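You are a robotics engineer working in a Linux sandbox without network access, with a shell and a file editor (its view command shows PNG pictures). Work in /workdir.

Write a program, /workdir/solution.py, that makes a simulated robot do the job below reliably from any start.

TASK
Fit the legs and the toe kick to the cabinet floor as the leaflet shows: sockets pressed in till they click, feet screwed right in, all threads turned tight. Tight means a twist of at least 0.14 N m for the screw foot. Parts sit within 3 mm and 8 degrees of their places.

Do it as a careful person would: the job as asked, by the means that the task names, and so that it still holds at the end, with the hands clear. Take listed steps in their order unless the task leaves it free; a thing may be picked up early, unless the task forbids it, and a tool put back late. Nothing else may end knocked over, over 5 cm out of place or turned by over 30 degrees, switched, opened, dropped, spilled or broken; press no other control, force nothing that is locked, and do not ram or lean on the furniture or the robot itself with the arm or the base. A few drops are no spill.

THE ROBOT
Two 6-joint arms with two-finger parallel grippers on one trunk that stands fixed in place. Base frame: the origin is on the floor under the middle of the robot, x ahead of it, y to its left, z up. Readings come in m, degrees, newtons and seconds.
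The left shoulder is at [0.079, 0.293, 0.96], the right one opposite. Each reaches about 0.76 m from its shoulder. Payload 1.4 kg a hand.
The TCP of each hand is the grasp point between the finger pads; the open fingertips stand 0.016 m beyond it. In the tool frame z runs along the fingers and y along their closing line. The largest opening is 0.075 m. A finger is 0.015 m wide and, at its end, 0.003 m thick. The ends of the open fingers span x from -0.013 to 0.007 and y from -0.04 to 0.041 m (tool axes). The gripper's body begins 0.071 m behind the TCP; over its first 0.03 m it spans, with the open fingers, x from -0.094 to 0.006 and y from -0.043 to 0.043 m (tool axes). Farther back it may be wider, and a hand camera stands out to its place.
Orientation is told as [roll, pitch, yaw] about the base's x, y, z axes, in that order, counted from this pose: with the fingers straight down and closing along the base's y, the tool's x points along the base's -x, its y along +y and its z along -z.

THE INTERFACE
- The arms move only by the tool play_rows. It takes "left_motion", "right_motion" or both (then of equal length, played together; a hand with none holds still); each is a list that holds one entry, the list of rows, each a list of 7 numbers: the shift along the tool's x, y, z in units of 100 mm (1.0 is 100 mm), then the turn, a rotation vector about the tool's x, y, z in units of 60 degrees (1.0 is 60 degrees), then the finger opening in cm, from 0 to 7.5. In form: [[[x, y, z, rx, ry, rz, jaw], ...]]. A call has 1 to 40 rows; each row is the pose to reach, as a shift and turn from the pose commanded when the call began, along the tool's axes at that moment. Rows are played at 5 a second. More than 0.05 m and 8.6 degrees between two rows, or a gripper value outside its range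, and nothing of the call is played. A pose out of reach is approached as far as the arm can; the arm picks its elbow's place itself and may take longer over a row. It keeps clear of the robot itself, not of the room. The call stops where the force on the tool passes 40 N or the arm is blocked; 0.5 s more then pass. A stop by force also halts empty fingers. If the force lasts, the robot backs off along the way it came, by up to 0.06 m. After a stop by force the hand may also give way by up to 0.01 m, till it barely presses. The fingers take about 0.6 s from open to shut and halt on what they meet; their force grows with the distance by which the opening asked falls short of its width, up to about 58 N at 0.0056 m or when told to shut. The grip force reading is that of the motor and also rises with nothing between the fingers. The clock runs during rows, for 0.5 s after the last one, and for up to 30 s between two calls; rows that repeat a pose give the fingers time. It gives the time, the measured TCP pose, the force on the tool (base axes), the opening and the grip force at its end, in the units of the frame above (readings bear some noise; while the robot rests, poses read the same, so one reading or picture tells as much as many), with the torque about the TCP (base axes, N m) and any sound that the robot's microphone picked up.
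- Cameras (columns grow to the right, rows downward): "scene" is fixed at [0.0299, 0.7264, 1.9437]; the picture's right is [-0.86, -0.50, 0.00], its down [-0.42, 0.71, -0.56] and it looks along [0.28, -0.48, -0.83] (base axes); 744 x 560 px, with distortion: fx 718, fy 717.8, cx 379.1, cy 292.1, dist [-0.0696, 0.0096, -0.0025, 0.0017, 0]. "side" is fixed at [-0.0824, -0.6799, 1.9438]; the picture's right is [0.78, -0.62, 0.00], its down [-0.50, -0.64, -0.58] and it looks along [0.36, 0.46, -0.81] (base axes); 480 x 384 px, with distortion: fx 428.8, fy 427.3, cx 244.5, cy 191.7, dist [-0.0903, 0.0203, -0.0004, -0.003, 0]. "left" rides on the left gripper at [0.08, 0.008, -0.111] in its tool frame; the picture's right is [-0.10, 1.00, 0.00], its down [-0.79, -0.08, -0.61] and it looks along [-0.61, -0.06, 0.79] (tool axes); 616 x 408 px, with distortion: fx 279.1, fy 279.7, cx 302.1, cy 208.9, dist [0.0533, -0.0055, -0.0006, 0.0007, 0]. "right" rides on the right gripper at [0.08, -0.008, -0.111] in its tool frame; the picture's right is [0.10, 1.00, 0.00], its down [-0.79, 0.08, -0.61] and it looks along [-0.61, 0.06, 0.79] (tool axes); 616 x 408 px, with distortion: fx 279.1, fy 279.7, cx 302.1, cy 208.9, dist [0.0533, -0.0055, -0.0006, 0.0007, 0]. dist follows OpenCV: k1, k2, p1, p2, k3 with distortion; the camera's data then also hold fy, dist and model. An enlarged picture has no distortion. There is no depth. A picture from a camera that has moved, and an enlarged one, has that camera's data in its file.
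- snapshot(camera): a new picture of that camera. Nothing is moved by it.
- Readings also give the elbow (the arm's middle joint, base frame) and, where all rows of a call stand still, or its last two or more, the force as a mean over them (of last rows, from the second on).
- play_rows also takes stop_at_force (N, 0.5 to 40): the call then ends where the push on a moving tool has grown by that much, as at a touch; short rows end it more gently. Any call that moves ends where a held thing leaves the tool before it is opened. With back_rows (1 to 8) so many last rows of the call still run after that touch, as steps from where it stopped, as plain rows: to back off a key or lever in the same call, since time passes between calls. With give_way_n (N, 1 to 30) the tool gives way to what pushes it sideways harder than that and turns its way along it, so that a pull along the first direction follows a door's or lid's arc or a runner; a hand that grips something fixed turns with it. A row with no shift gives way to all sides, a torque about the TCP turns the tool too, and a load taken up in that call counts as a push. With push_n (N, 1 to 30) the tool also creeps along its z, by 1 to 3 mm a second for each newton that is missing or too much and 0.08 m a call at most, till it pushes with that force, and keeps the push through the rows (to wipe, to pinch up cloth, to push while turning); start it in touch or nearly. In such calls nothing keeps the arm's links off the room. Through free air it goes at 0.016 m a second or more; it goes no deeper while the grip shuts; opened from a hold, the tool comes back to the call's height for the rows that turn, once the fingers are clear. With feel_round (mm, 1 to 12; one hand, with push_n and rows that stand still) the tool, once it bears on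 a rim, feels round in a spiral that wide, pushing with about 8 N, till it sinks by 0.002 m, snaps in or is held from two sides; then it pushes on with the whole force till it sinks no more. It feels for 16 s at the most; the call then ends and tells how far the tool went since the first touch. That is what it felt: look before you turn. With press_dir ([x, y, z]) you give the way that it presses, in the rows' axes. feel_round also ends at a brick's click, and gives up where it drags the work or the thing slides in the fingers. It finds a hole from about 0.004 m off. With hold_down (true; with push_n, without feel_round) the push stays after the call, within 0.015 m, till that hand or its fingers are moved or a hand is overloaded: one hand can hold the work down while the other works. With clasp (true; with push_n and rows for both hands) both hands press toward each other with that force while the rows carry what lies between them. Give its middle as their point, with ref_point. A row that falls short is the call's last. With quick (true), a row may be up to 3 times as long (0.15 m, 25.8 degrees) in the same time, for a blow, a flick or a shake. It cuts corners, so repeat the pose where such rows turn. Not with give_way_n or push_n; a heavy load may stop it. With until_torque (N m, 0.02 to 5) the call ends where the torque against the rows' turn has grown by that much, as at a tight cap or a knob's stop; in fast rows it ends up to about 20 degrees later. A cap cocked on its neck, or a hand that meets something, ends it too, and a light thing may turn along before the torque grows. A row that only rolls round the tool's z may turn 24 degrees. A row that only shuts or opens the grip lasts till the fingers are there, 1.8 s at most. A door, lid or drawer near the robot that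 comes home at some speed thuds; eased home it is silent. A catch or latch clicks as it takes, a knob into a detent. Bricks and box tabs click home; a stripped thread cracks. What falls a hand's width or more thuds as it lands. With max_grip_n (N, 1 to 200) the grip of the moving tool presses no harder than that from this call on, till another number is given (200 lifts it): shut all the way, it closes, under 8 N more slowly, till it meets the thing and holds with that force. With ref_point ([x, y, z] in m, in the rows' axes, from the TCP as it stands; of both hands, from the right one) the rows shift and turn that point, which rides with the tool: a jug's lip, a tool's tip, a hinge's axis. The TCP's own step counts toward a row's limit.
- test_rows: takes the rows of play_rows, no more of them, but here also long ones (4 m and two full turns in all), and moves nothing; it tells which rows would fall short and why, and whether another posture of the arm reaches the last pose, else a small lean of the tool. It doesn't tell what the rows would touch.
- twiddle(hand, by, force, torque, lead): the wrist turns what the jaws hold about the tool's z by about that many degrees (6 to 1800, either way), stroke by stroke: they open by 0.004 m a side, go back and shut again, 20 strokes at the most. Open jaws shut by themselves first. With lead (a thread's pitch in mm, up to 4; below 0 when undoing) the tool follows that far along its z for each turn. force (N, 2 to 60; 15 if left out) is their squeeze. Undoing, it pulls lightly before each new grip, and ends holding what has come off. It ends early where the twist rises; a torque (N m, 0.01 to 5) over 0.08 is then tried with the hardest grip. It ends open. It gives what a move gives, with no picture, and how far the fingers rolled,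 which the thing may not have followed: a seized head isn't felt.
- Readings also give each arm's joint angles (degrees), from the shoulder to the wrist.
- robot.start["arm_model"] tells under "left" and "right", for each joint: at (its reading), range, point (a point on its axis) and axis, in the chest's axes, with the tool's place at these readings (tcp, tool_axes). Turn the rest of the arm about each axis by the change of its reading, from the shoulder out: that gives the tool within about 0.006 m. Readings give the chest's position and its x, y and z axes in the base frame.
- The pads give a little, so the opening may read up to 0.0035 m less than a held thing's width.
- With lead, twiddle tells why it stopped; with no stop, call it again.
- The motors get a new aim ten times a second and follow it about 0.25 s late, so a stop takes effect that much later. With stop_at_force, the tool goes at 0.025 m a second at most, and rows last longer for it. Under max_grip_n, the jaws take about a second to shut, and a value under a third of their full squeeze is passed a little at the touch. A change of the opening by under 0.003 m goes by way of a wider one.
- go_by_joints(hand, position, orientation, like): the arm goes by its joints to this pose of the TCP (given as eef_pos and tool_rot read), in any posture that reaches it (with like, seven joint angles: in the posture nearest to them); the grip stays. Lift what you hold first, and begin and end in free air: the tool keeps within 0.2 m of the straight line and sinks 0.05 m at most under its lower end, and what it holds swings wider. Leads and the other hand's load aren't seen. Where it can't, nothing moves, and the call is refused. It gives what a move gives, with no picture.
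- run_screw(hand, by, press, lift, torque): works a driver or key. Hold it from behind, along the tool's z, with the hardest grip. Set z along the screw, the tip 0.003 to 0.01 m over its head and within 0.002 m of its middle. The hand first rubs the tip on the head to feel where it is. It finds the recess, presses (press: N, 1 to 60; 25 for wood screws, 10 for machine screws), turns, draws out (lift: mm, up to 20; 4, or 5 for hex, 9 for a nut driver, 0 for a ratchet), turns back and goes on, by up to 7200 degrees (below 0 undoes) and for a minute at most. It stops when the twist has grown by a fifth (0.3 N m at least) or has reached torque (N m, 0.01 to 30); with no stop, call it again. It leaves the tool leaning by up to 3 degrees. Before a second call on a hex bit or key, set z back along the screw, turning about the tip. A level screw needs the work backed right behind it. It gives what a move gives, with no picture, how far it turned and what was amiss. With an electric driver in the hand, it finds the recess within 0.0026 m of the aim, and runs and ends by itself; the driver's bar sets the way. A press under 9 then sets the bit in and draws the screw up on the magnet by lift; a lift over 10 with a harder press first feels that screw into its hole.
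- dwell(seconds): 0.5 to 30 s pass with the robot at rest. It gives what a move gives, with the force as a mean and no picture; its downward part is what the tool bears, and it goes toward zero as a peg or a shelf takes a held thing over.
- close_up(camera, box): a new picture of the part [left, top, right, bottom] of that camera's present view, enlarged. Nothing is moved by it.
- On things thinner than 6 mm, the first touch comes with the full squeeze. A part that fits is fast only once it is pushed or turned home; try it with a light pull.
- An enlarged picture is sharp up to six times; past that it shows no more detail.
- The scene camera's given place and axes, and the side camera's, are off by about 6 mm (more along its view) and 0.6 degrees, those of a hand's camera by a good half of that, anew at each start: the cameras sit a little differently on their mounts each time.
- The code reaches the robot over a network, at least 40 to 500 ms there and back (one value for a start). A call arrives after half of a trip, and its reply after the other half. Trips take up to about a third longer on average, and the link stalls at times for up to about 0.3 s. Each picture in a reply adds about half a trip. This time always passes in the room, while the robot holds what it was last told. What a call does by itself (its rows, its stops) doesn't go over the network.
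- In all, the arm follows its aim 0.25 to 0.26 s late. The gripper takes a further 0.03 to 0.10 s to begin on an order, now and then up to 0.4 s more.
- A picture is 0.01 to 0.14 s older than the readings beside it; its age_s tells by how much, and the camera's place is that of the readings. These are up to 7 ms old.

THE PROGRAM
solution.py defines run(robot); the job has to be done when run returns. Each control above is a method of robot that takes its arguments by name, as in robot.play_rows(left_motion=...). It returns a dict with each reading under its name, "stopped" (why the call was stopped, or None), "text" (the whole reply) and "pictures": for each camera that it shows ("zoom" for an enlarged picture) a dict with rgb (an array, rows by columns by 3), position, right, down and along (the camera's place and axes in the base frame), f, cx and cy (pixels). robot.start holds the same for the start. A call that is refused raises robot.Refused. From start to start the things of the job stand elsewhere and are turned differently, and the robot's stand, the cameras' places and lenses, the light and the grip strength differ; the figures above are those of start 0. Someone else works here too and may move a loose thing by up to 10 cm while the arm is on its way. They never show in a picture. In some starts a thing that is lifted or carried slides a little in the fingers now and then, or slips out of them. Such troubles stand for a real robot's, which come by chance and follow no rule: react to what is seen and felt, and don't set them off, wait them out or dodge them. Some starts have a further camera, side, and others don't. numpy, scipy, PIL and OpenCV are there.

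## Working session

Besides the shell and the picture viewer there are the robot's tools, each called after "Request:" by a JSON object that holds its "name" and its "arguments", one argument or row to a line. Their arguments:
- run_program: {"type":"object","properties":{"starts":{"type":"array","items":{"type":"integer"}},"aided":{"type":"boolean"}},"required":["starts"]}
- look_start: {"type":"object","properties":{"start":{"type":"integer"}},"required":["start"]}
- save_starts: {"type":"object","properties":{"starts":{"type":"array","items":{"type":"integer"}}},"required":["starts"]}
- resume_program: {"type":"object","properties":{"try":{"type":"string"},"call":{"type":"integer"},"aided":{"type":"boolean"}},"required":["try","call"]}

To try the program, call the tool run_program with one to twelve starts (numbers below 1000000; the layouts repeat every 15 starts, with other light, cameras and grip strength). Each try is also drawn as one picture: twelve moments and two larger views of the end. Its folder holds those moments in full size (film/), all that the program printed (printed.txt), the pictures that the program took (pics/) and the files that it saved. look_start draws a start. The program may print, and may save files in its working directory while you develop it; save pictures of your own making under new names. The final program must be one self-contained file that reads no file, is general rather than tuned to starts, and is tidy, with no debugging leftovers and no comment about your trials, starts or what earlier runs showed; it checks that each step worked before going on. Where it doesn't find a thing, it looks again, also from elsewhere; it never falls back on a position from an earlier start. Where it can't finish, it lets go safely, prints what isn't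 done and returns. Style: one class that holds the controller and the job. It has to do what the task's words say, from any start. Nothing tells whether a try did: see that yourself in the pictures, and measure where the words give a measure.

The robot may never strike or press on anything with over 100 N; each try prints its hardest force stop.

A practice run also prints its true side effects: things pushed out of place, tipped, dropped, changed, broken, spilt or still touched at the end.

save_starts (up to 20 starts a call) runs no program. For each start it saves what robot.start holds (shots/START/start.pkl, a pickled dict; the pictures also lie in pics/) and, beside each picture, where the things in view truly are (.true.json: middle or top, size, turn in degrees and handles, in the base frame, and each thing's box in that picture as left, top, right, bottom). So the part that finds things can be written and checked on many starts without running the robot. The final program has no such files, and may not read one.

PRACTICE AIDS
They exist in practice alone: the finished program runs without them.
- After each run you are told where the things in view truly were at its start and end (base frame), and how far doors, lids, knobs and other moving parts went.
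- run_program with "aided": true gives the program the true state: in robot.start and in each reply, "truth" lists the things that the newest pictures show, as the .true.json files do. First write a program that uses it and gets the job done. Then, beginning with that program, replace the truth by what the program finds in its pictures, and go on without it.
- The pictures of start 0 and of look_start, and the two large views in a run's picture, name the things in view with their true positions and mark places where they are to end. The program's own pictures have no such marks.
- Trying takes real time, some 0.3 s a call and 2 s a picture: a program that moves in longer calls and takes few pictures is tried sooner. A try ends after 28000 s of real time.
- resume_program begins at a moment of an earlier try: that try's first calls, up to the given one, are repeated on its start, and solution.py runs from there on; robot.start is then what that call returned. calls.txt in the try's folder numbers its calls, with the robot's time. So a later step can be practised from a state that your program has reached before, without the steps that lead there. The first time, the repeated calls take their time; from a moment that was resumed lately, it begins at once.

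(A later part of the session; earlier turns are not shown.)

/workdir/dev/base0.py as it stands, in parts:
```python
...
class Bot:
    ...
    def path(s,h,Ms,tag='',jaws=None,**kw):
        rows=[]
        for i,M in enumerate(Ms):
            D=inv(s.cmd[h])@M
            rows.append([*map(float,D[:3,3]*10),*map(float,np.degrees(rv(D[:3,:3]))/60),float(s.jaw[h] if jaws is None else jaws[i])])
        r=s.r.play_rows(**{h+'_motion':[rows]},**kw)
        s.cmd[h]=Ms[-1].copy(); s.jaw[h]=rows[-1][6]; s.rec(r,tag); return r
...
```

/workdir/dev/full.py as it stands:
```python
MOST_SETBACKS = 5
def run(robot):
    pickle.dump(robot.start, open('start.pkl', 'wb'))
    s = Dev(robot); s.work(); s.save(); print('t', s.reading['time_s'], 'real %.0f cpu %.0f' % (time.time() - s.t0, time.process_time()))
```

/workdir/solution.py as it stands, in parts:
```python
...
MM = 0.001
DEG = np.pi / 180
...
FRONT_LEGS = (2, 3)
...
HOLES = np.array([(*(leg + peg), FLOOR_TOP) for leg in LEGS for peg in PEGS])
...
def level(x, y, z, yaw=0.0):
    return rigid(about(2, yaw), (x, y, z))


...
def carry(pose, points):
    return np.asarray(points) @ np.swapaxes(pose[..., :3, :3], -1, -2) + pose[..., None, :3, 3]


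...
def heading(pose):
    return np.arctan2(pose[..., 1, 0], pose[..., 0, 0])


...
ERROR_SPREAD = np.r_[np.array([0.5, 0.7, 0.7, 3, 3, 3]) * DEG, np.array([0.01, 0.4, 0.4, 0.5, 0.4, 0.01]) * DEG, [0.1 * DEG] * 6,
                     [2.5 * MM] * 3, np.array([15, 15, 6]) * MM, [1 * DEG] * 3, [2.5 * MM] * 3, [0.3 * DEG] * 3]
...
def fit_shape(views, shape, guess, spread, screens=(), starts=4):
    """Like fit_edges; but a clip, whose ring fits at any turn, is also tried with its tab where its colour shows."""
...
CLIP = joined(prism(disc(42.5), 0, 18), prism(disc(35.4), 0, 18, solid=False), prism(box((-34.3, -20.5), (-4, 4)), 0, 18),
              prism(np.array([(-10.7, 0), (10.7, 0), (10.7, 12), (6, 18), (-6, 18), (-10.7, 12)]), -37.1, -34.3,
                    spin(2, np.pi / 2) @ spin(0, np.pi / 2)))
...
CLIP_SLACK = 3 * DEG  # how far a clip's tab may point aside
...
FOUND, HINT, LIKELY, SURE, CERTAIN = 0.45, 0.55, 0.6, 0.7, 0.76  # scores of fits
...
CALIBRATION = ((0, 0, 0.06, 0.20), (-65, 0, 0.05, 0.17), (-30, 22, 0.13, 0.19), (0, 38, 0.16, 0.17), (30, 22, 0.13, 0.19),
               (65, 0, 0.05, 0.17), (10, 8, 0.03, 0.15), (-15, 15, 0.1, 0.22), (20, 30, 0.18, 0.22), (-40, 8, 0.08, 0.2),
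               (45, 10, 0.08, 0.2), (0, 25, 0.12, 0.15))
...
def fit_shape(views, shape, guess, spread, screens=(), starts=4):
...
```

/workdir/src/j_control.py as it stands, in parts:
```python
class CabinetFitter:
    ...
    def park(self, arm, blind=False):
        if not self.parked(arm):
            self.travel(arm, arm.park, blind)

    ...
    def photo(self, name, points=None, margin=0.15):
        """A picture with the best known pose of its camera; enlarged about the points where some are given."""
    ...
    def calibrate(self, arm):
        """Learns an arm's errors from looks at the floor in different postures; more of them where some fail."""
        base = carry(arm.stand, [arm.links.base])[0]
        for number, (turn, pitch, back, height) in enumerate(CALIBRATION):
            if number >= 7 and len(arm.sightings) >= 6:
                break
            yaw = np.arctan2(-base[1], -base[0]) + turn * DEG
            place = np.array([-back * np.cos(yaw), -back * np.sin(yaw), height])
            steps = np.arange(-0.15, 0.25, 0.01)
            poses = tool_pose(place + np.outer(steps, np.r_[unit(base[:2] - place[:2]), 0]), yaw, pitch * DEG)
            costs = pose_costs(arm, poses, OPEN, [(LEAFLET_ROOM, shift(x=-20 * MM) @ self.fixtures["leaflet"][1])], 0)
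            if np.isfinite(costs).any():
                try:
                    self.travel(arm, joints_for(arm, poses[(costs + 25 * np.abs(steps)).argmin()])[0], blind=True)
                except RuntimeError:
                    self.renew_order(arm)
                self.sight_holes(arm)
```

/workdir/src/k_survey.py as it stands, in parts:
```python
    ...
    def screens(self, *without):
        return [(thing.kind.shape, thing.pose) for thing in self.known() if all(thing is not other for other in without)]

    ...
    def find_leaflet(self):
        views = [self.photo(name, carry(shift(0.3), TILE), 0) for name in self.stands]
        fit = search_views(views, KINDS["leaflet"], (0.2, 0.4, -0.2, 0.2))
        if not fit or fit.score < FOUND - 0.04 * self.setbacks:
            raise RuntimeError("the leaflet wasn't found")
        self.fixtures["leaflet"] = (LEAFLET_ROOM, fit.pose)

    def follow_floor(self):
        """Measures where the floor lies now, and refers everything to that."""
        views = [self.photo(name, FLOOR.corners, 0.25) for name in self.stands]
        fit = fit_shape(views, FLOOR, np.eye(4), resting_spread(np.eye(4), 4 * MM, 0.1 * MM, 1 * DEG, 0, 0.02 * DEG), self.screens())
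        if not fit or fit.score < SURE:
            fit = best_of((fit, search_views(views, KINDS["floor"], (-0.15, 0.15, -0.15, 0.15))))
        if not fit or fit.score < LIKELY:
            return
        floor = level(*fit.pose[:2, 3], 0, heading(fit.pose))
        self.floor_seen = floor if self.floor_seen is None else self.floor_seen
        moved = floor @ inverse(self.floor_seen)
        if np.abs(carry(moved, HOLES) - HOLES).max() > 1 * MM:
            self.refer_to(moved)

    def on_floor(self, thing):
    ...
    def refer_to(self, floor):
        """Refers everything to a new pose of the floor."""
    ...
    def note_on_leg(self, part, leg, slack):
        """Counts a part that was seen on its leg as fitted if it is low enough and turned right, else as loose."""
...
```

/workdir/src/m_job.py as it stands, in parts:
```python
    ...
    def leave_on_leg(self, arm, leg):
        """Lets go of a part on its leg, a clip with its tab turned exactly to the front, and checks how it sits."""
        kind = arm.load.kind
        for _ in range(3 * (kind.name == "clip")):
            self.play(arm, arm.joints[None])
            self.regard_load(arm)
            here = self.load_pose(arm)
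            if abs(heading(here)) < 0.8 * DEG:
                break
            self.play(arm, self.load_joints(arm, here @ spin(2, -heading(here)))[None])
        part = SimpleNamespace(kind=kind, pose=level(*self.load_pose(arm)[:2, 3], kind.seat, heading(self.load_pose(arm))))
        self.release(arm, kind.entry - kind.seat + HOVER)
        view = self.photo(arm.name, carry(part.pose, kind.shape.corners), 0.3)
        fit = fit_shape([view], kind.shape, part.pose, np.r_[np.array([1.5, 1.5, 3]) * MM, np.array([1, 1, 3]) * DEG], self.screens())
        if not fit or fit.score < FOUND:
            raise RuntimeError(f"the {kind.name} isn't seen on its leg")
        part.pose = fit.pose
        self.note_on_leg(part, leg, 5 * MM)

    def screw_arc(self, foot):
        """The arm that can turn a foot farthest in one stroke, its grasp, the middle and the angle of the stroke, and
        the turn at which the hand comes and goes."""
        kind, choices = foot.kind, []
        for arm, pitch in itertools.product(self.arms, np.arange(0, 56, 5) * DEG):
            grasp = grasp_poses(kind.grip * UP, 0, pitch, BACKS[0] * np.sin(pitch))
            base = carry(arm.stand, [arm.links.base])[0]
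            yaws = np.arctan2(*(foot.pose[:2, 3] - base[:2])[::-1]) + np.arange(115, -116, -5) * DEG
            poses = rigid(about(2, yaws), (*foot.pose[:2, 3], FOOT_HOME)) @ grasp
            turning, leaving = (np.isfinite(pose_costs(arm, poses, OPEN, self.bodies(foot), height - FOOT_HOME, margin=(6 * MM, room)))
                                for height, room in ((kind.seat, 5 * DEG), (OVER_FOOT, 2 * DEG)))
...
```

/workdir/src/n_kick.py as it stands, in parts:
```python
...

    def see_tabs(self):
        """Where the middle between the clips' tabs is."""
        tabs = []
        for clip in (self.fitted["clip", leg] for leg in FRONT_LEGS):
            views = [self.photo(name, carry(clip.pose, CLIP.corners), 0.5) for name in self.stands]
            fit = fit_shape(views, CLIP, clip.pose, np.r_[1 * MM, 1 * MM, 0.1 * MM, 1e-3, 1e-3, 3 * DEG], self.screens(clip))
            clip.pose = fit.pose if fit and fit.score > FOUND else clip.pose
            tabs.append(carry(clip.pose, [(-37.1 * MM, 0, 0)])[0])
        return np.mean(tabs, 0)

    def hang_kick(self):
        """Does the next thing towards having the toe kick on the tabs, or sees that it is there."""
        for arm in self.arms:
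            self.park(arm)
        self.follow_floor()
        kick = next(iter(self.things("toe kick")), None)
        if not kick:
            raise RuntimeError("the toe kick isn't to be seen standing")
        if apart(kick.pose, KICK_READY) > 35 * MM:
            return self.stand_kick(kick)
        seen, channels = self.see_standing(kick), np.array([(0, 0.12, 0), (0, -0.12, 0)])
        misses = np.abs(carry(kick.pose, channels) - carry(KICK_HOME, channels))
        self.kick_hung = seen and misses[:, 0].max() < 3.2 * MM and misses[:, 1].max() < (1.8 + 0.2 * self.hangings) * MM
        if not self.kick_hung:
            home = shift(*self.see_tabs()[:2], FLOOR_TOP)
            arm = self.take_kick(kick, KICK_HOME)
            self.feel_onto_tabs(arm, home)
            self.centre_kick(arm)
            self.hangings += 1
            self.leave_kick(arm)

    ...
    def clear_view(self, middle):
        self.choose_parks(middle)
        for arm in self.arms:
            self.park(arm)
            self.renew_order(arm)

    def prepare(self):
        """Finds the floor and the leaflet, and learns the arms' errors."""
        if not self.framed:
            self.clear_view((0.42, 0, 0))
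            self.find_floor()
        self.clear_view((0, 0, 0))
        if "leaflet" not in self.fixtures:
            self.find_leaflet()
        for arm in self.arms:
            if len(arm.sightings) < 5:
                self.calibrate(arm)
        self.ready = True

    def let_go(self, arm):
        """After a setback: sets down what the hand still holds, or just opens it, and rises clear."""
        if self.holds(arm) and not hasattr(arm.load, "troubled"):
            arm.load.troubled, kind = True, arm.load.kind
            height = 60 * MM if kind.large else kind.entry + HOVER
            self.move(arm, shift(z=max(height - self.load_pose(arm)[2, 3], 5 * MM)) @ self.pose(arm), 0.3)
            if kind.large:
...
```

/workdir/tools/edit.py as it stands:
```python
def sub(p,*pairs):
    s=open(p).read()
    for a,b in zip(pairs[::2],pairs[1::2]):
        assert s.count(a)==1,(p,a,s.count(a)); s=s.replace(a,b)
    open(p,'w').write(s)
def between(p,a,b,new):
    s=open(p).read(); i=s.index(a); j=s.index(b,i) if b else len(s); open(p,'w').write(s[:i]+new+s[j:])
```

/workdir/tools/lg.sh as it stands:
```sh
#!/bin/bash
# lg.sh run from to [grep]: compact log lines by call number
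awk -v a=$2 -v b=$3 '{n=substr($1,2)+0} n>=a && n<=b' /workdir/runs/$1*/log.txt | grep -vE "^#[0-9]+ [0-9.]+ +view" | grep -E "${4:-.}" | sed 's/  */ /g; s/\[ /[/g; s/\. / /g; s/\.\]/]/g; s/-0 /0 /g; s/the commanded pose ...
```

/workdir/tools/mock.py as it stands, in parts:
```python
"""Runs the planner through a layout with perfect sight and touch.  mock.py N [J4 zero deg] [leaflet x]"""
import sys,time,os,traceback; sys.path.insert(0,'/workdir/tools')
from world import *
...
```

```bash
cd /workdir; W=190 tools/lg.sh 022_start60 108 135 | cut -c1-190; echo; W=190 tools/lg.sh 022_start79 316 332 | cut -c1-190; echo; W=170 tools/lg.sh 022_start67 796 850 | grep -v park | cut -c1-170
```

```text
#108 173.2 r move<close_on 2 tcp [-120.3 -235.5 66.7] off [1.6 0.4 1.6 0.1 -0.3 -0.4] F [0.3 -0.5 1.4] T [0.02 0.04 0.03] gap 58.0 0.0
#109 174.8 r move<close_on 5 tcp [-121.9 -235.5 34.1] off [0.1 0.4 0.5 0 0 -0.3] F [-0.3 -0.4 0.9] T [0.03 0.03 -0.01] gap 58.0 0.1
#110 176.3 r set_gap<close_on 1 tcp [-121.6 -235.7 33.8] off [0.4 0.2 0.2 0.1 -0.2 -0.3] F [0.5 0.4 2.6] T [0.02 -0.02 0.01] gap 39.8 57.9
#111 177.9 r move<fetch 5 load [-120.9 -237 39.6] off [-2 -0.2 -5.3 0 0.4 -0.1] F [0.7 0.3 -0.8] T [0.03 -0.03 0 ] gap 39.8 58.2
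#112 177.9 fit13 regard_load<fetch SOCKET v[43] moved [0.5 0.1 0.1 -0.4 -1 -0.2] at [-120.6 -236.8 39.5 -0.7 -0.3 80.4] score 0.81 n 138
#113 181.3 r travel<take_aim 12 load [79.8 -118.7 52.7] off [4 0.9 9.6 0.7 -1.1 0.1] F [-2.2 -1.1 0.3] T [0.03 -0.09 0.02] gap 39.6 57.7
#114 181.3 fit14 regard_load<take_aim SOCKET v[44] moved [1.4 0.3 -1 0.3 0.4 0 ] at [80.9 -118.3 51.2 0.2 -1.3 89.9] score 0.77 n 139
#114 181.3 fit15 take_aim<deliver LEG_HOLES v[44] moved [1.3 4.6 0 0 0 0 ] at [76.3 -115.4 0 0 0 0 ] score 0.11 n 16
#114 181.3 TROUBLE in next_step RuntimeError("the leg isn't where it was seen") ['next_step:2394', 'next_step:2301', 'advance:1774', 'deliver:1821', 'take_aim:1839']
#115 183.1 r move<let_go 4 load [79 -119.2 52.7] off [-1.7 -0.8 -3.6 -0.1 0.4 0 ] F [0.2 -0.5 -1 ] T [-0.02 -0.04 -0.02] gap 39.6 57.3
#116 186.0 r travel<set_down 8 load [27.3 -313.8 65.3] off [-2.4 1.4 -3.6 -0.2 0.7 0 ] F [2.3 0.4 -0.6] T [-0.05 -0.01 -0.03] gap 39.6 57.8
#117 186.0 fit16 regard_load<set_down SOCKET v[45] moved [-1.3 -0.1 0.8 0 -0.1 0.2] at [25.7 -314.1 66.1 0.4 0.7 90.2] score 0.72 n 139
#118 187.9 r move<set_down 5 load [33 -314.6 38.8] off [2.4 0.2 6.7 0.2 -0.9 0.5] F [0.7 -0.2 0.2] T [0.04 0.01 0 ] gap 39.6 58.1
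#119 189.7 r move<set_down 6 load [31.7 -314 26.1] off [1.4 0.8 3.1 0.3 -0.3 0.1] F [-1.1 -0.1 0 ] T [0.01 0.04 0.01] gap 39.6 57.8
#120 191.1 r bear<set_down 3 load [31.3 -313.9 24 ] off [3.6 0.8 8.2 0.1 -0.9 0.1] F [-7 -0.1 3 ] T [0.09 -0.18 0.04] gap 39.6 58.3
#121 191.9 r release<set_down 1 load [31.4 -313.6 24.6] off [0.4 0.6 1.2 0.1 -0.1 0.1] F [5.1 -0.6 -0.7] T [0.04 0 0.02] gap 39.6 58.0
#122 192.9 r set_gap<release 1 tcp [27.8 -314.1 58.3] off [0.4 0.2 1 0.1 -0.1 0 ] F [-0.9 0.2 0.6] T [0 0.05 0 ] gap 59.6 0.1
#123 194.6 r move<release 5 tcp [26 -314.2 96.2] off [-1.5 0.1 -6.1 0.2 0.6 0 ] F [-0.6 0.2 -0.9] T [0.03 -0.06 0.01] gap 59.6 0.2
#124 194.6 fit17 refit<look_closely SOCKET v[46] moved [-0.8 -0.7 -0.9 0 -0.1 -0.5] at [30.5 -314.7 23.1 -0.1 0 89.5] score 0.83 n 162
#125 195.7 r let_go<work 1 tcp [23.9 -313.7 94.5] off [-2 0.8 -2.3 0.2 0.2 0 ] F [2.2 -0.2 -0.3] T [-0.01 0.04 0.01] gap 59.6 0.0
#126 196.5 r set_gap<let_go 1 tcp [24 -313.8 94.7] off [-2 0.8 -2 0.2 0.1 0 ] F [1.9 0.3 -0.1] T [-0.02 0 -0.02] gap 59.6 0.1
#127 198.3 r let_go<work 6 tcp [24.2 -313.8 177.2] off [-1.4 0.7 -4.4 0.2 0.4 0 ] F [0.8 0.2 -1.1] T [0 -0.01 0.04] gap 59.6 0.1
#128 199.2 l renew_order<survey 0 tcp [-281.7 495.9 253.1] off [0.3 -0.2 1.4 0.1 0.2 -0.2] F [0.3 -0.6 1.1] T [0.01 0.04 0.04] gap 59.8 0.1
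#129 202.6 r travel<park 14 tcp [-383.3 -511.8 252.5] off [0.5 -1.7 1.4 0.2 -0.1 0 ] F [1 -1.1 1.1] T [-0.05 0.01 -0.01] gap 59.6 0.0
#130 203.4 r renew_order<survey 0 tcp [-383.4 -510.3 251.3] off [0.5 -0.2 0.2 0.4 -0.1 0 ] F [0 -0.7 1.8] T [0.08 0.04 -0.01] gap 59.6 0.0
#132 203.4 RESULT floor moved [0.7 10.7 0 0 0 1.1]

#318 556.0 fit63 best_of<see_kick KICK v[97, 98] moved [0 -0.2 -0.2 0 -0.1 0 ] at [185.2 -0.8 5.8 0 -0.1 0 ] score 0.78 n 462
#318 556.0 fit64 best_of<see_kick KICK v[97, 98] moved [0 -0.2 -0.2 0 -0.1 0 ] at [185.3 -0.8 5.8 0 -0.1 0 ] score 0.78 n 462
#318 556.0 SURVEY [('holder', 27, -310, 12, 0), ('toe kick', 185, -1, 56, 0), ('holder', 27, 310, 13, 0), ('foot', 125, -454, 30, 0), ('foot', 189, -304, 29, 0), ('foot', -147, -328, 29, 0),
#318 556.0 STEP 1 x clip real 1646 cpu 133
#319 573.7 r travel<go_over 18 tcp [187.5 -227.5 68.1] off [0.1 -1.5 1.7 0 0.2 -0.7] F [-2.9 0.3 0.4] T [-0.02 0.01 0 ] gap 60.8 0.1
#320 573.7 fit65 refit<look_closely CLIP v[99] moved [0.9 -1.2 2.6 0.1 -0.4 0.5] at [196.6 -222.3 3.2 0.2 -0.4 1.4] score 0.83 n 121
#321 575.4 r travel<go_over 2 tcp [189 -227.1 69.7] off [0.9 0.3 0.8 -0.2 0.2 -0.4] F [-2.6 0.7 0 ] T [-0.03 0.02 -0.04] gap 60.8 0.0
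#321 575.4 GRASP right clip [197 -222 12] pitch 40 joints [-4 73 45 26 -23 -27]
#322 576.6 r move<close_on 2 tcp [189.5 -227.2 58 ] off [1.4 0.2 2.5 0 -0.4 0.1] F [-1.8 0.4 0.3] T [-0.02 -0.06 -0.01] gap 60.8 0.0
#323 578.6 r move<close_on 5 tcp [195.5 -229.2 37.6] off [7.3 -1.8 13.7 0 -2.3 -0.1] F [-0.8 -0.8 2.3] T [0.1 0.03 -0.03] gap 60.8 0.0
#324 579.6 r settle<close_on 1 tcp [194.1 -229.4 34.5] off [6 -2 10.6 0.1 -1.8 -0.3] F [10.7 -2.6 2.5] T [0.34 0.13 0.02] gap 60.8 0.0
#325 580.7 r settle<close_on 1 tcp [193.8 -229.7 33 ] off [5.7 -2.3 9 -0.1 -1.5 -0.2] F [5.1 -2.2 3.3] T [0.37 0.06 0.03] gap 60.8 0.0
#325 580.7 TROUBLE in next_step RuntimeError("the hand didn't get down to the clip") ['next_step:2394', 'next_step:2301', 'advance:1772', 'fetch:1650', 'close_on:2410', 'close_on:1687']
#326 581.7 r let_go<work 1 tcp [193.2 -232.1 32 ] off [-0.7 -1.6 -0.9 0 0.2 -0.2] F [-13.5 2.3 1.9] T [0.01 -0.11 -0.04] gap 60.8 0.0
#327 582.8 r set_gap<let_go 1 tcp [193.8 -231.8 32.5] off [-0.1 -1.3 -0.3 0.1 0.2 -0.2] F [-3.4 0.3 0.4] T [-0.02 -0.02 -0.01] gap 60.8 0.1
#328 585.5 r let_go<work 9 tcp [175 -229.1 174.5] off [-0.7 -1.4 -5.5 0.1 0.7 -0.2] F [-11 1.7 -2.3] T [-0.01 -0.12 -0.01] gap 60.8 0.0
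#329 586.4 l renew_order<survey 0 tcp [-338.5 562.5 251.6] off [-0.1 0.8 0 0.1 0 -0.1] F [0.7 0.5 0.3] T [-0.03 -0.01 -0.01] gap 52.6 0.1
#330 590.6 r travel<park 17 tcp [-332.7 -413 252.6] off [3.8 -1.1 0.8 -0.1 -0.3 0.8] F [2.2 -0.4 0.4] T [-0.02 -0.05 0.02] gap 60.8 0.1
#331 591.6 r renew_order<survey 0 tcp [-334.1 -412.2 252.8] off [2.4 -0.3 0.9 -0.2 -0.1 0.4] F [1.8 -2.8 0.9] T [-0.02 -0.1 0.05] gap 60.8 0.2

#796 1228.4 fit137 see_tabs<hang_kick CLIP v[170, 171] moved [1.5 0.5 0 0 0 0.6] at [-75.3 120.7 46 0 0 1.1] score 0.82 n 155
#798 1228.4 fit138 see_tabs<hang_kick CLIP v[172, 173] moved [0.7 1 0 0 0 -0.5] at [-75.1 -119.7 46 0 0 -1.4] score 0.85 n 172
#799 1236.1 r travel<take_kick 17 tcp [-139.9 -1.3 150.1] off [0.3 1.7 -0.7 0.2 0.3 -0.4] F [1 -1.3 0.8] T [-0.01 0.09 0.01] gap 54.9 0.0
#801 1236.1 fit139 best_of<see_kick KICK v[174, 175] moved [-0.1 -0.1 0 -0.1 0 0 ] at [-132.3 0 18 -0.1 0 0.2] score 0.73 n 442
#801 1236.1 fit140 best_of<see_kick KICK v[174, 175] moved [0 -0.1 0 -0.1 0 0 ] at [-132.3 0 18 -0.1 0 0.2] score 0.73 n 443
#802 1236.1 fit141 take_kick<hang_kick KICK v[176] moved [-1.3 0 0 0 0.2 0.1] at [-133.6 0 18 -0.1 0.2 0.3] score 0.83 n 117
#802 1236.1 GRASP right toe kick [-133 0 68] pitch 0 joints [22 11 124 44 1 -21]
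#803 1238.4 r move<close_on 2 tcp [-141.1 -3.5 138.4] off [0.2 -0.5 0.8 0.1 0.1 -0.3] F [3.3 1.7 0.7] T [-0.01 0.1 -0.07] gap 54.9 0.1
#804 1240.0 r move<close_on 5 tcp [-141.7 -3 107.1] off [-0.4 -0.1 1.1 0.1 0.1 -0.1] F [-0.4 0.1 0.8] T [0 0.06 -0.05] gap 54.9 0.0
#805 1241.2 r set_gap<close_on 1 tcp [-141.4 -3.2 106.4] off [-0.2 -0.3 0.4 0.1 0 0 ] F [2 -0.1 3 ] T [-0.06 0.14 -0.04] gap 15.7 51.9
#806 1243.6 r move<take_kick 7 load [-133.9 -0.4 64.3] off [-0.2 0.1 0 0 0 0 ] F [0.1 0.5 -0.4] T [0.01 0 0.01] gap 0.0 40.4 !! stopped in row 7 (right hand): the held th
#806 1243.6 TROUBLE in next_step RuntimeError('the right arm was stopped: stopped in row 7 (right hand): the held thing left the tool; ') ['next_step:2394', 'next_step:23
#807 1244.4 r let_go<work 1 tcp [-141.5 -3.6 152.8] off [-0.2 0 0.1 0 0 0 ] F [-0.3 0.6 0.8] T [-0.01 -0.04 0.03] gap 0.0 40.0
#808 1245.4 r set_gap<let_go 1 tcp [-141.4 -3.5 152.8] off [-0.2 0.1 0.1 0 0 0 ] F [0.1 -0.4 0 ] T [-0.01 0.01 -0.03] gap 17.8 0.1
#809 1246.8 r let_go<work 4 tcp [-141.7 -4 178.9] off [-0.4 -0.4 -0.9 -0.2 0.1 0.1] F [0.6 0.2 -0.9] T [0.02 -0.01 -0.02] gap 17.8 0.2
#810 1247.6 l renew_order<survey 0 tcp [-754 412.6 254.9] off [0.1 -0.3 -0.4 -0.1 0.1 0 ] F [-0.9 0.4 -0.2] T [0.03 -0.01 -0.01] gap 74.9 0.1
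#812 1252.3 r renew_order<survey 0 tcp [-52.3 -278.5 246 ] off [1.2 0 -0.9 -0.5 0 0.4] F [1.1 -0.7 0 ] T [-0.06 0 0.02] gap 17.8 0.1
#822 1252.3 fit142 best_of<see_kick KICK v[185, 186] moved [-0.9 2.6 -0.1 0 0 0 ] at [-132.4 -0.1 17.9 0 0 0.3] score 0.77 n 573
#822 1252.3 fit143 best_of<see_kick KICK v[185, 186] moved [-0.9 2.6 -0.1 0 0 0 ] at [-132.4 0 17.9 0 0 0.3] score 0.77 n 573
#822 1252.3 SURVEY [('holder', 12, -384, 11, 0), ('holder', 16, 261, 11, 0), ('toe kick', -132, 0, 68, 0)] fitted [('socket', 1), ('socket', 2), ('socket', 3), ('socket',
#822 1252.3 STEP the toe kick real 3705 cpu 215
#824 1252.3 fit144 follow_floor<hang_kick FLOOR v[187, 188] moved [0 0 0 0 0 0.1] at [0 0 0 0 0 0.1] score 0.71 n 315
#826 1252.3 fit145 best_of<see_kick KICK v[189, 190] moved [0 -0.1 -0.2 0 0 0 ] at [-132.5 -0.1 17.8 0 0 0.4] score 0.77 n 574
#826 1252.3 fit146 best_of<see_kick KICK v[189, 190] moved [0 -0.1 -0.1 0 0 0 ] at [-132.4 -0.1 17.9 0 0 0.3] score 0.77 n 572
#828 1252.3 fit147 see_tabs<hang_kick CLIP v[191, 192] moved [0 0 0 0 0 0.1] at [-75.3 120.7 45.9 0 0 1.2] score 0.82 n 157
#830 1252.3 fit148 see_tabs<hang_kick CLIP v[193, 194] moved [-0.2 0.1 0 0 0 0 ] at [-75.3 -119.6 46 0 0 -1.4] score 0.84 n 171
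#831 1275.6 r travel<take_kick 17 tcp [-140.4 -4.9 151.3] off [0 -1.3 0.7 0.2 0 -0.5] F [-1 -0.3 1.1] T [-0.01 0.02 -0.05] gap 54.9 0.1
#833 1275.6 fit149 best_of<see_kick KICK v[195, 196] moved [-0.1 -0.3 0 -0.1 0 0 ] at [-132.6 -0.4 18 -0.1 0 0.3] score 0.71 n 450
#833 1275.6 fit150 best_of<see_kick KICK v[195, 196] moved [-0.1 -0.2 0 -0.1 0.1 0 ] at [-132.6 -0.3 18 -0.1 0.1 0.3] score 0.70 n 455
#834 1275.6 fit151 take_kick<hang_kick KICK v[197] moved [-0.9 0 0 0 0 0 ] at [-133.5 -0.4 18 -0.1 0.1 0.3] score 0.87 n 106
#834 1275.6 GRASP right toe kick [-133 0 68] pitch 5 joints [21 7 129 39 -1 -23]
#835 1278.0 r move<close_on 2 tcp [-140.9 -3.6 135.9] off [0.4 0.1 -1.4 0 0 -0.3] F [0.4 -0.4 1 ] T [0.01 0.01 0.02] gap 54.9 0.0
#836 1279.6 r move<close_on 5 tcp [-141.1 -3.2 107.2] off [0.2 0.6 1.5 0.1 0 -0.2] F [-0.1 0.3 0.9] T [-0.01 -0.03 0.01] gap 54.9 0.1
#837 1280.4 r settle<close_on 1 tcp [-141.1 -4 106 ] off [0.3 -0.3 0.3 -0.2 0.1 0.1] F [3.1 1.5 -0.9] T [0.06 -0.06 -0.04] gap 54.9 0.1
#838 1281.7 r set_gap<close_on 1 tcp [-141.1 -3.6 105.7] off [0.3 0.1 -0.1 -0.2 0.1 0.1] F [-1.3 -1.1 0.3] T [0.12 -0.17 -0.04] gap 15.7 51.2
#839 1283.7 r move<take_kick 7 load [-133.3 -1.4 59.5] off [0.5 -0.4 -3.5 -0.6 0.2 0.4] F [2.3 1.4 -5.1] T [0.04 -0.09 -0.03] gap 15.7 51.9
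#841 1283.7 fit152 best_of<see_kick KICK v[198, 199] moved [1.2 1 -0.2 0 -0.2 -0.1] at [-132.1 -0.3 59.4 -0.5 0 0.6] score 0.78 n 423
#841 1283.7 fit153 best_of<see_kick KICK v[198, 199] moved [1.2 1 -0.1 0 -0.3 -0.1] at [-132.1 -0.3 59.4 -0.5 0 0.6] score 0.78 n 425
#842 1285.8 r move<feel_onto_tabs 2 load [-126.8 1.2 69.5] off [0.5 1 -3.5 -0.4 -0.1 0.6] F [0.1 0.8 -4.4] T [0.01 -0.05 0.01] gap 15.7 51.7
#843 1287.2 r move<slide_kick 4 load [-120.1 1.3 68.1] off [0.9 0.7 1.1 -0.1 -0.3 0.7] F [0.5 0.9 -1.7] T [-0.04 0.01 0 ] gap 15.7 51.4
#844 1288.6 r move<slide_kick 4 load [-116.2 -1.8 60 ] off [-0.9 -1.7 -1 -0.5 -0.1 0.1] F [-0.6 -0.6 -3.6] T [-0.01 0 -0.03] gap 15.7 52.3
#845 1290.0 r slide_kick<feel_onto_tabs 4 load [-109.7 -0.3 57.3] off [-7.5 -3.3 -2.1 -0.8 2 0 ] F [-3.2 1 -5.4] T [0.03 0.04 -0.05] gap 15.7 52.1
#846 1292.2 r slide_kick<feel_onto_tabs 8 load [-109.7 0.9 39.3] off [-6.2 -1.2 -0.3 -0.4 1.8 0 ] F [-0.4 0.5 -2.9] T [0.02 0.1 0 ] gap 15.7 51.7
#847 1294.5 r slide_kick<feel_onto_tabs 8 load [-109.9 0.5 18.1] off [-6.4 -1.5 4.4 -0.4 1.7 -0.1] F [0.1 0 2.1] T [0.05 0.16 -0.05] gap 15.7 51.9
#847 1294.5 RESULT slide_kick None
#848 1295.3 r centre_kick<hang_kick 1 load [-110.9 0.8 18.3] off [-0.9 0.3 0.2 0 0.2 0.1] F [-3.2 -2.3 -3 ] T [0.18 -0.08 0.09] gap 15.7 51.6
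#850 1295.3 fit154 best_of<see_kick KICK v[200, 201] moved [-0.6 -0.4 0.4 0 0.2 0.1] at [-111.5 0.4 18.6 -0.2 0 0 ] score 0.70 n 364
#850 1295.3 fit155 best_of<see_kick KICK v[200, 201] moved [-0.5 -0.5 0.5 0 0.2 0.1] at [-111.5 0.3 18.8 -0.3 0 0 ] score 0.70 n 360
```

```bash
cd /workdir; for r in runs/018_* runs/019_* runs/021_* runs/022_*; do grep -h "left the" $r/log.txt | grep -v TROUBLE | cut -c1-75 | sed "s|^|$(basename $r) |"; grep -h "has left the hand" $r/log.txt | cut -c1-110 | sed "s|^|$(basename $r) |"; done; for r in runs/019_* runs/021_* runs/022_*; do grep -h "TROUBLE" $r/log.txt | sed 's/.*RuntimeError//; s/\[.*//' | cut -c1-60; done | sort | uniq -c | sort -rn
```

```text
018_start33 #961 1508.8     l move<hang_kick 4 load [-116.5  -12.5   58.7] off [-0.4 -0
018_start35 #567 878.8     l move<take_kick 6 load [-135.7   -4.6   56.9] off [-0.9 -0.
021_start60 #153 233.4     l let_go<work 1 tcp [-77.3 121.6  79.9] off [-0.5 -0.2 -0.1 
021_start60 #152 232.3 TROUBLE in next_step RuntimeError('the socket has left the hand') ['next_step:2353', 'next_step:226
021_start73 #65 121.4     l travel<set_down 7 load [ -2.1 369.1  83.9] off [ 0.1 -0.5 -
022_start67 #806 1243.6     r move<take_kick 7 load [-133.9   -0.4   64.3] off [-0.2  0
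      8 ('no clip is to be seen') 
      7 ('no tube is to be seen') 
      7 ("the fingers didn't close on the socket") 
      6 ("the socket isn't where it was seen") 
      6 ("the clip isn't where it was seen") 
      5 ("the leg isn't where it was seen") 
      5 ("the foot isn't where it was seen") 
      3 ('there is no clear way for the left arm') 
      3 ('no tube can be brought to its place') 
      3 ('no foot can be brought to its place') 
      2 ('the right arm was stopped: stopped in row 6 (right hand): 
      2 ('no clip can be brought to its place') 
      2 ("the leaflet wasn't found") 
      1 ('the socket has left the hand') 
      1 ('the right arm was stopped: stopped in row 9 (right hand): 
      1 ('the right arm was stopped: stopped in row 7 (right hand): 
      1 ('the right arm was stopped: right hand out of reach, approa
      1 ('the left arm was stopped: stopped in row 7 (left hand): th
      1 ('no foot is to be seen') 
      1 ("the tube isn't where it was seen") 
      1 ("the hand didn't get down to the clip") 
      1 ("the foot isn't seen on its leg") 
      1 ("the foot doesn't come right in and tight") 
      1 ("the clip isn't seen in the hand") 
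```

```bash
cd /workdir; for r in runs/018_* runs/019_* runs/021_* runs/022_*; do grep -h "held thing" $r/log.txt | grep -v TROUBLE | cut -c1-62 | sed "s|^|$(basename $r) |"; done; echo; W=150 tools/lg.sh 018_start35 562 590 | grep -v "park\|renew" | cut -c1-150| head -20; echo;  W=150 tools/lg.sh 018_start33 955 985 | grep -v "park\|renew" | cut -c1-150 | head -24
```

```text
018_start33 #961 1508.8     l move<hang_kick 4 load [-116.5  -12.5   58.7]
018_start35 #567 878.8     l move<take_kick 6 load [-135.7   -4.6   56.9] 
021_start60 #153 233.4     l let_go<work 1 tcp [-77.3 121.6  79.9] off [-0
021_start73 #65 121.4     l travel<set_down 7 load [ -2.1 369.1  83.9] off
022_start67 #806 1243.6     r move<take_kick 7 load [-133.9   -0.4   64.3]

#562 872.7 l travel<take_kick 23 tcp [-144.6 2.8 152.9] off [-1.2 0 2.6 0 -0.2 0.2] F [-0.4 -1 1.1] T [0.01 0 0.01] gap 55.0 0.0
#563 872.7 fit120 refit<look_closely KICK v[111] moved [0.1 -2.6 -1 0 -0.1 0.2] at [-135.7 -2.8 16.3 0 0.2 0.1] score 0.81 n 115
#563 872.7 GRASP left toe kick [-136 -3 66] pitch 0 joints [-64 46 69 65 1 28]
#564 873.9 l move<close_on 2 tcp [-143.8 1.4 135.6] off [-0.3 1.2 -0.2 0.5 0.2 -0.1] F [-3.4 4.8 -0.8] T [0.02 0 0.03] gap 55.0 0.0
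#565 875.4 l move<close_on 5 tcp [-143.1 0.7 103.8] off [0.4 0.4 -0.5 -0.1 -0.1 0 ] F [-1.2 0.2 0.6] T [0.04 -0.01 0.01] gap 55.0 0.1
#566 876.6 l set_gap<close_on 1 tcp [-143.5 1 102.5] off [0 0.8 -1.8 -0.1 0 -0.1] F [0.7 -1.5 -0.4] T [-0.12 -0.03 -0.09] gap 15.8 58.2
#567 878.8 l move<take_kick 6 load [-135.7 -4.6 56.9] off [-0.9 -0.1 -0.3 0.1 0.1 -0.1] F [0.4 -1.1 0.4] T [0 -0.01 -0.01] gap 0.0 44.6 !! stopped in 
#567 878.8 TROUBLE in next_step RuntimeError('the left arm was stopped: stopped in row 6 (left hand): the held thing left the tool; ') ['next_step:210
#568 879.6 l let_go<work 1 tcp [-143.4 -0.5 145.1] off [-0.8 0 -0.1 0.2 0 -0.1] F [0.1 -0.2 0.7] T [0.03 0.01 0.05] gap 0.0 44.0
#569 880.5 l set_gap<let_go 1 tcp [-143.4 -0.9 145.1] off [-0.7 -0.3 -0.1 0 0 -0.1] F [-0.9 0.3 0.1] T [0.02 -0.02 0.01] gap 18.1 0.0
#570 881.9 l let_go<work 4 tcp [-143.7 -1 177.3] off [-0.8 0.2 -2.7 0.1 0.1 -0.2] F [-0.4 -0.1 -0.5] T [-0.03 -0.01 -0.03] gap 18.1 0.0
#581 888.5 SURVEY [('holder', 26, 311, 11, 0), ('holder', 17, -297, 12, 0), ('toe kick', -139, 5, 67, 1)] fitted [('socket', 1), ('socket', 0), ('sock
#581 888.5 STEP the toe kick real 1687 cpu 92
#583 888.5 fit121 follow_floor<hang_kick FLOOR v[120, 121] moved [0.1 0 0.1 0 0 0 ] at [0.1 0 0.1 0 0 0 ] score 0.80 n 354
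#587 888.5 fit122 see_tabs<hang_kick CLIP v[122, 123, 124, 125] moved [0 0 0 0 0 0] at [-74.8 120.1 45.9 0 0 1.4] score 0.61 n 251
#587 888.5 fit123 see_tabs<hang_kick CLIP v[122, 123, 124, 125] moved [0 0 0 0 0 0.1] at [-74.6 -120.2 45.9 0 0 0.4] score 0.66 n 224
#588 905.6 l travel<take_kick 23 tcp [-146 8.4 154.1] off [0.8 0.3 4.7 -0.2 -0.3 0.4] F [-0.7 1 0.7] T [0.05 -0.01 0.05] gap 55.0 0.0
#589 905.6 fit124 refit<look_closely KICK v[126] moved [1.6 -1 -1.6 0 -0.1 0.6] at [-138.2 4.2 15 0.3 0.6 0.3] score 0.78 n 114
#589 905.6 GRASP left toe kick [-138 4 65] pitch 5 joints [-63 40 79 57 4 28]
#590 906.8 l move<close_on 2 tcp [-144.8 6.8 133.6] off [0.5 -0.2 -0.7 0.2 0 -0.2] F [-0.6 -0.9 1.6] T [0.08 -0.02 0 ] gap 55.0 0.0

#955 1501.0 fit202 refit<look_closely KICK v[207] moved [1.9 0.2 -2.3 0.1 -0.2 0.3] at [-122 -2.6 15.6 -0.1 -0.1 -1 ] score 0.75 n 108
#955 1501.0 GRASP left toe kick [-122 -2 66] pitch 11 joints [-61 25 103 37 4 31]
#956 1502.4 l move<close_on 2 tcp [-129 -0.5 138.3] off [1.4 -2.2 3.9 -0.3 -0.2 -0.1] F [-0.5 0.5 0.5] T [0.03 0.01 0.02] gap 55.0 0.0
#957 1504.0 l move<close_on 5 tcp [-130.2 1.2 105.1] off [0.2 -0.4 2.2 -0.2 0.1 0 ] F [-0.2 0.9 -0.1] T [0.03 -0.03 0 ] gap 55.0 0.1
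#958 1504.9 l settle<close_on 1 tcp [-130.3 1.4 104.3] off [0.2 -0.3 1.4 -0.1 0 -0.1] F [0.7 -0.8 0.4] T [0.01 0.06 -0.02] gap 55.0 0.1
#959 1506.1 l set_gap<close_on 1 tcp [-132.6 2 103.2] off [-2.1 0.3 0.3 -0.2 0.6 -0.1] F [0.5 -0.5 1.1] T [0.02 0.09 0.02] gap 15.8 55.5
#960 1508.0 l move<take_kick 6 load [-115.7 -12.2 58.6] off [1.7 -7 4.3 -1.7 -0.2 -0.2] F [-0.1 0.9 -0.5] T [-0.06 0.06 0 ] gap 0.0 43.2
#961 1508.8 l move<hang_kick 4 load [-116.5 -12.5 58.7] off [-0.4 -0.1 -0.2 0.1 0 -0.1] F [-0.8 0.7 0.3] T [0 0.03 0.01] gap 0.0 43.5 !! stopped in ro
#961 1508.8 TROUBLE in next_step RuntimeError('the left arm was stopped: stopped in row 1 (left hand): the held thing left the tool; ') ['next_step:21
#962 1509.7 l let_go<work 1 tcp [-129.1 -5.5 145.3] off [-0.3 0 -0.2 0.1 -0.1 0 ] F [0.5 1.1 0.1] T [-0.02 0.01 -0.01] gap 0.0 42.8
#963 1510.9 l set_gap<let_go 1 tcp [-129.2 -5.5 145.4] off [-0.3 0 -0.2 0.1 -0.1 0 ] F [0.8 0.1 0.2] T [0.03 -0.01 0.02] gap 18.0 0.1
#964 1512.4 l let_go<work 4 tcp [-129.8 -4.9 175.2] off [-0.9 1.3 -5 0.6 0.2 -0.1] F [0.1 -0.1 -0.2] T [-0.03 -0.01 0.01] gap 18.0 0.1
#975 1519.2 SURVEY [('holder', 35, 281, 12, 0), ('holder', 49, -284, 12, 0), ('toe kick', -122, 15, 67, 0)] fitted [('socket', 1), ('socket', 0), ('so
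#975 1519.2 STEP the toe kick real 2812 cpu 175
#976 1528.5 l travel<take_kick 23 tcp [-128 19.4 152.2] off [1.7 1.4 2.5 -0.3 -0.1 0.4] F [-0.2 0.6 2.3] T [0.07 0.02 0 ] gap 55.0 0.1
#977 1528.5 fit203 refit<look_closely KICK v[216] moved [-0.1 1 -2.1 0.2 0.1 0 ] at [-122.1 15.7 14.8 0.3 0.5 -0.5] score 0.77 n 112
#977 1528.5 GRASP left toe kick [-122 15 65] pitch 5 joints [-60 27 101 43 2 31]
#978 1529.8 l move<close_on 2 tcp [-129.2 18.9 134.8] off [0.5 0.2 0.6 -0.1 -0.1 0.2] F [1.2 0.5 -0.3] T [0 0.02 -0.04] gap 55.0 0.1
#979 1531.5 l move<close_on 5 tcp [-129.2 18 105.4] off [0.5 -0.8 2.7 0 0 0.1] F [0.2 -0.3 1.1] T [0.04 0.01 -0.03] gap 55.0 0.1
#980 1532.3 l settle<close_on 1 tcp [-129.9 19.3 102.7] off [-0.2 0.5 0.1 0.1 0.1 0.1] F [0.5 -1.1 0.5] T [0.02 0.05 -0.01] gap 55.0 0.1
#981 1533.6 l set_gap<close_on 1 tcp [-131.1 18.8 102.7] off [-1.4 0 0.1 0 0.5 0 ] F [-0.9 0.6 1.7] T [-0.07 0 0.02] gap 15.8 55.9
#982 1535.6 l move<take_kick 7 load [-119 14.6 52.4] off [-0.5 -1.3 -7.9 0.1 0.4 0 ] F [0.3 0.2 -4 ] T [-0.05 0 -0.04] gap 15.8 56.5
#983 1536.8 l travel<put_kick 2 load [-129.8 -2.8 50.9] off [2.8 -1.9 2.7 -0.7 -0.9 0 ] F [2.8 -3.4 -2.6] T [0.01 0.01 -0.07] gap 15.8 55.9
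#984 1536.8 fit204 regard_load<regard_kick KICK v[217] moved [-0.7 -1.6 2.3 -1 0.4 -0.2] at [-130.9 -4.4 53.1 -1.6 -0.5 -0.2] score 0.74 n 67
```

```bash
cd /workdir; for r in runs/019_* runs/021_* runs/022_*; do grep -h "floor moved" $r/log.txt | cut -c1-90 | sed "s|^|$(basename $r) |"; done | tr -s ' '; W=170 tools/lg.sh 022_start60 86 104 | grep -v "park\|renew" | cut -c1-150
```

```text
021_start52 #142 274.6 RESULT floor moved [11.8 75.3 0. 0. 0. 0.2]
021_start52 #153 290.3 RESULT floor moved [ 1. -0.5 0. 0. 0. -0.1]
021_start52 #174 328.0 RESULT floor moved [0.1 0.5 0. 0. 0. 0.2]
021_start67 #161 263.0 RESULT floor moved [11.7 72.1 0. 0. 0. -0.1]
021_start67 #172 276.2 RESULT floor moved [ -0.5 -29.2 0. 0. 0. -0.4]
022_start60 #132 203.4 RESULT floor moved [ 0.7 10.7 0. 0. 0. 1.1]
022_start67 #171 299.4 RESULT floor moved [12.4 75.3 0. 0. 0. 0.7]
022_start67 #183 312.9 RESULT floor moved [ 1.2 -1.7 0. 0. 0. -0.3]
022_start67 #213 357.8 RESULT floor moved [0.3 1. 0. 0. 0. 0.2]
022_start67 #225 371.8 RESULT floor moved [-0.1 -1. 0. 0. 0. -0.2]
022_start67 #250 402.3 RESULT floor moved [-0.7 1.3 0. 0. 0. 0.1]
022_start67 #262 416.1 RESULT floor moved [ 0.8 -1.7 0. 0. 0. -0.2]
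022_start67 #288 447.3 RESULT floor moved [-0.2 1.2 0. 0. 0. 0.2]
022_start67 #300 461.8 RESULT floor moved [ 0.4 -1.7 0. 0. 0. -0.4]
#86 143.7 l travel<take_aim 19 load [77.9 120.9 44.6] off [2.9 0.9 1.6 -0.2 -0.3 0.2] F [-3.2 1.4 0.4] T [-0.02 -0.02 0.01] gap 39.8 55.9
#87 143.7 fit9 regard_load<take_aim SOCKET v[40] moved [0.3 0 -0.1 -0.2 -0.5 0 ] at [77.7 121.1 43.9 -0.4 -0.7 0.3] score 0.73 n 142
#87 143.7 fit10 take_aim<deliver LEG_HOLES v[40] moved [0.3 1.1 0 0 0 -0.1] at [75.3 121.1 0 0 0 -0.1] score 0.87 n 15
#88 145.6 l tap<feel_in 4 load [74.4 122.9 23.4] off [-0.6 1.8 1.4 0 0.2 0.1] F [-2.5 2.2 1.6] T [0.02 0.04 0.04] gap 39.8 56.0
#89 146.8 l tap<feel_in 3 load [72.5 122.6 15.2] off [8.7 -4.4 20.1 -1.2 -2.4 0 ] F [-3.7 0.8 5 ] T [-0.05 0.01 -0.01] gap 39.8 56.5
#89 146.8 tap tap [-2.9 1.6 -2.8]
#90 148.0 l bear<push_home 3 load [73.1 123.2 15.8] off [18.3 -8.3 31.5 -2.1 -4.6 0 ] F [4.4 -2.8 9.3] T [0.19 0.17 0.09] gap 39.8 56.1
#91 149.2 l bear<push_home 3 load [71.6 122.2 13.3] off [32 -16.9 48.4 -3.5 -7.9 -0.1] F [-1.9 1.2 14.7] T [0.07 0.25 0.01] gap 39.8 55.6
#92 150.4 l bear<push_home 3 load [69.9 122.6 11.7] off [43.5 -22.1 62.2 -4.8 -10.6 -0.2] F [-0.3 -0.6 19.2] T [0.17 0.26 0.01] gap 39.8 55.8
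#93 151.7 l bear<push_home 3 load [68.3 122.7 9.4] off [56.4 -29 74.2 -6 -13.2 -0.2] F [5.5 -1.7 22.5] T [0.04 0.4 -0.05] gap 39.8 56.5
#94 152.9 l bear<push_home 3 load [67.7 123.2 7.7] off [69.6 -34.6 86.2 -7.2 -15.7 -0.3] F [2.3 -1.2 27.5] T [0.08 0.41 0.01] gap 39.8 56.0
#95 154.3 l bear<push_home 3 load [73.4 121.3 16.2] off [-0.8 -0.5 -0.5 0.1 0.1 -0.1] F [-2.6 1.2 1 ] T [0.02 -0.04 -0.02] gap 39.8 55.7 !! stopped in
#95 154.3 RESULT push_home False
#96 155.7 l tap<feel_in 4 load [75.6 120.1 16 ] off [-0.6 -0.4 -4.2 0.1 0.2 0.1] F [1.4 -0.3 2.4] T [0.01 -0.01 -0.01] gap 39.8 55.5
#97 156.9 l tap<feel_in 3 load [74.6 120.8 10.5] off [9.5 -5.3 17.1 -1.1 -2.4 0 ] F [0 0.3 8.7] T [0.1 0.04 0.04] gap 39.8 55.8
#97 156.9 tap tap [-1.9 0.4 -5.8]
#98 158.1 l bear<push_home 3 load [74.8 120.7 10.1] off [18 -9.1 26.1 -2.1 -4.4 0 ] F [2.4 -0.8 11.3] T [0.01 0.01 0.08] gap 39.8 55.2
#99 159.3 l bear<push_home 3 load [72.4 121.7 3.3] off [30.5 -15.3 38.9 -3.5 -7.4 0 ] F [-2.5 1.1 14.4] T [-0.01 -0.05 -0.07] gap 39.8 56.0 !! None {'
#99 159.3 RESULT push_home True
#99 159.3 RESULT feel_in True
#100 160.5 l release<leave_on_leg 2 load [74.8 120.7 6.9] off [1.7 -0.5 3.1 -0.3 -0.5 0 ] F [-10 4.4 4.3] T [-0.07 -0.18 0.01] gap 39.8 56.1
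#101 161.5 l set_gap<release 1 tcp [66.9 120.5 33.9] off [-0.6 -0.2 -1 -0.2 -0.1 -0.1] F [8.1 -3.5 2.9] T [0.14 0.11 -0.02] gap 59.8 0.1
#102 162.9 l move<release 4 tcp [60.4 123.4 51.6] off [-6.9 2.6 -17.2 0.7 2.1 -0.1] F [0.6 -0.3 -0.2] T [-0.02 0 0 ] gap 59.8 0.0
#103 162.9 fit11 leave_on_leg<deliver SOCKET v[41] moved [3 -0.4 0.3 0 0.2 -0.2] at [75.4 121.4 9.3 0 0.2 -0.1] score 0.72 n 153
#103 162.9 STEP 3 x socket real 503 cpu 57
```

```bash
cd /workdir; cat > /tmp/ed.py <<'EOF'
import sys; sys.path.insert(0,'/workdir/tools')
from edit import *
sub('src/k_survey.py', '''        """Measures where the floor lies now, and refers everything to that."""''', '''        """Measures where the floor lies now, and refers everything to that. Tells how far it has moved."""''',
'''        if not fit or fit.score < LIKELY:
            return
        floor = level(''', '''        if not fit or fit.score < LIKELY:
            return 0.0
        floor = level(''',
'''        if np.abs(carry(moved, HOLES) - HOLES).max() > 1 * MM:
            self.refer_to(moved)
''', '''        way = np.abs(carry(moved, HOLES) - HOLES).max()
        if way > 1 * MM:
            self.refer_to(moved)
        return way
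''')
sub('src/j_control.py', '''        base = carry(arm.stand, [arm.links.base])[0]
        for number, (turn, pitch, back, height) in enumerate(CALIBRATION):''', '''        base, arm.sightings, arm.errors = carry(arm.stand, [arm.links.base])[0], [], np.zeros_like(ERROR_SPREAD)
        for number, (turn, pitch, back, height) in enumerate(CALIBRATION):''')
sub('src/n_kick.py', '''        self.clear_view((0, 0, 0))
        if "leaflet" not in self.fixtures:
            self.find_leaflet()
        for arm in self.arms:
            if len(arm.sightings) < 5:
                self.calibrate(arm)
        self.ready = True
''', '''        self.clear_view((0, 0, 0))
        if "leaflet" not in self.fixtures:
            self.find_leaflet()
        self.follow_floor()
        for arm in self.arms:
            if len(arm.sightings) < 5:
                self.calibrate(arm)
                self.park(arm, blind=True)
                if self.follow_floor() > 3 * MM:
                    arm.sightings = []
                if len(arm.sightings) < 5 and self.setbacks < 4:
                    raise RuntimeError(f"the {arm.name} arm's errors couldn't be measured")
        self.ready = True
''')
between('src/n_kick.py', '    def see_tabs(self):', '    def hang_kick(self):', '''    def see_tabs(self):
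        """Where the middle between the clips' tabs is."""
        clips = [self.fitted["clip", leg] for leg in FRONT_LEGS]
        for clip in clips:
            clip.pose = self.see_clip(clip)
        if max(abs(heading(clip.pose)) for clip in clips) > 5 * CLIP_SLACK:
            raise RuntimeError("a clip is turned aside under its foot")
        return np.mean([carry(clip.pose, [(-37.1 * MM, 0, 0)])[0] for clip in clips], 0)

''')
sub('src/m_job.py', '''        part.pose = fit.pose
        self.note_on_leg(part, leg, 5 * MM)
''', '''        part.pose = fit.pose
        if kind.name == "clip":
            self.park(arm)
            seen = self.see_clip(part)
            part.pose = seen if abs(heading(seen)) > 3 * CLIP_SLACK else part.pose
        self.note_on_leg(part, leg, 5 * MM)

    def see_clip(self, clip):
        """The pose of a clip on its leg as the fixed cameras show it; as it was if they don't."""
        views = [self.photo(name, carry(clip.pose, CLIP.corners), 0.5) for name in self.stands]
        fit = fit_shape(views, CLIP, clip.pose, np.r_[1 * MM, 1 * MM, 0.1 * MM, 1e-3, 1e-3, 3 * DEG], self.screens(clip))
        return fit.pose if fit and fit.score > FOUND else clip.pose
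''')
EOF
python3 /tmp/ed.py; ./build.sh dev/full.py; grep -n "stopped in" runs/022_start60/log.txt | head -2 | cut -c180-500; cat runs/022_start60/printed.txt; python3 -m pyflakes solution.py 2>/dev/null | head
```

```text
] e [0. 0. 0. 0. 0. 0.] !! stopped in row 3 (left hand): the arm was blocked; the commanded pose is now the measured one {}
Setback: the leg isn't where it was seen.
The legs and the toe kick are fitted.
t 1209.7 real 3369 cpu 131
```

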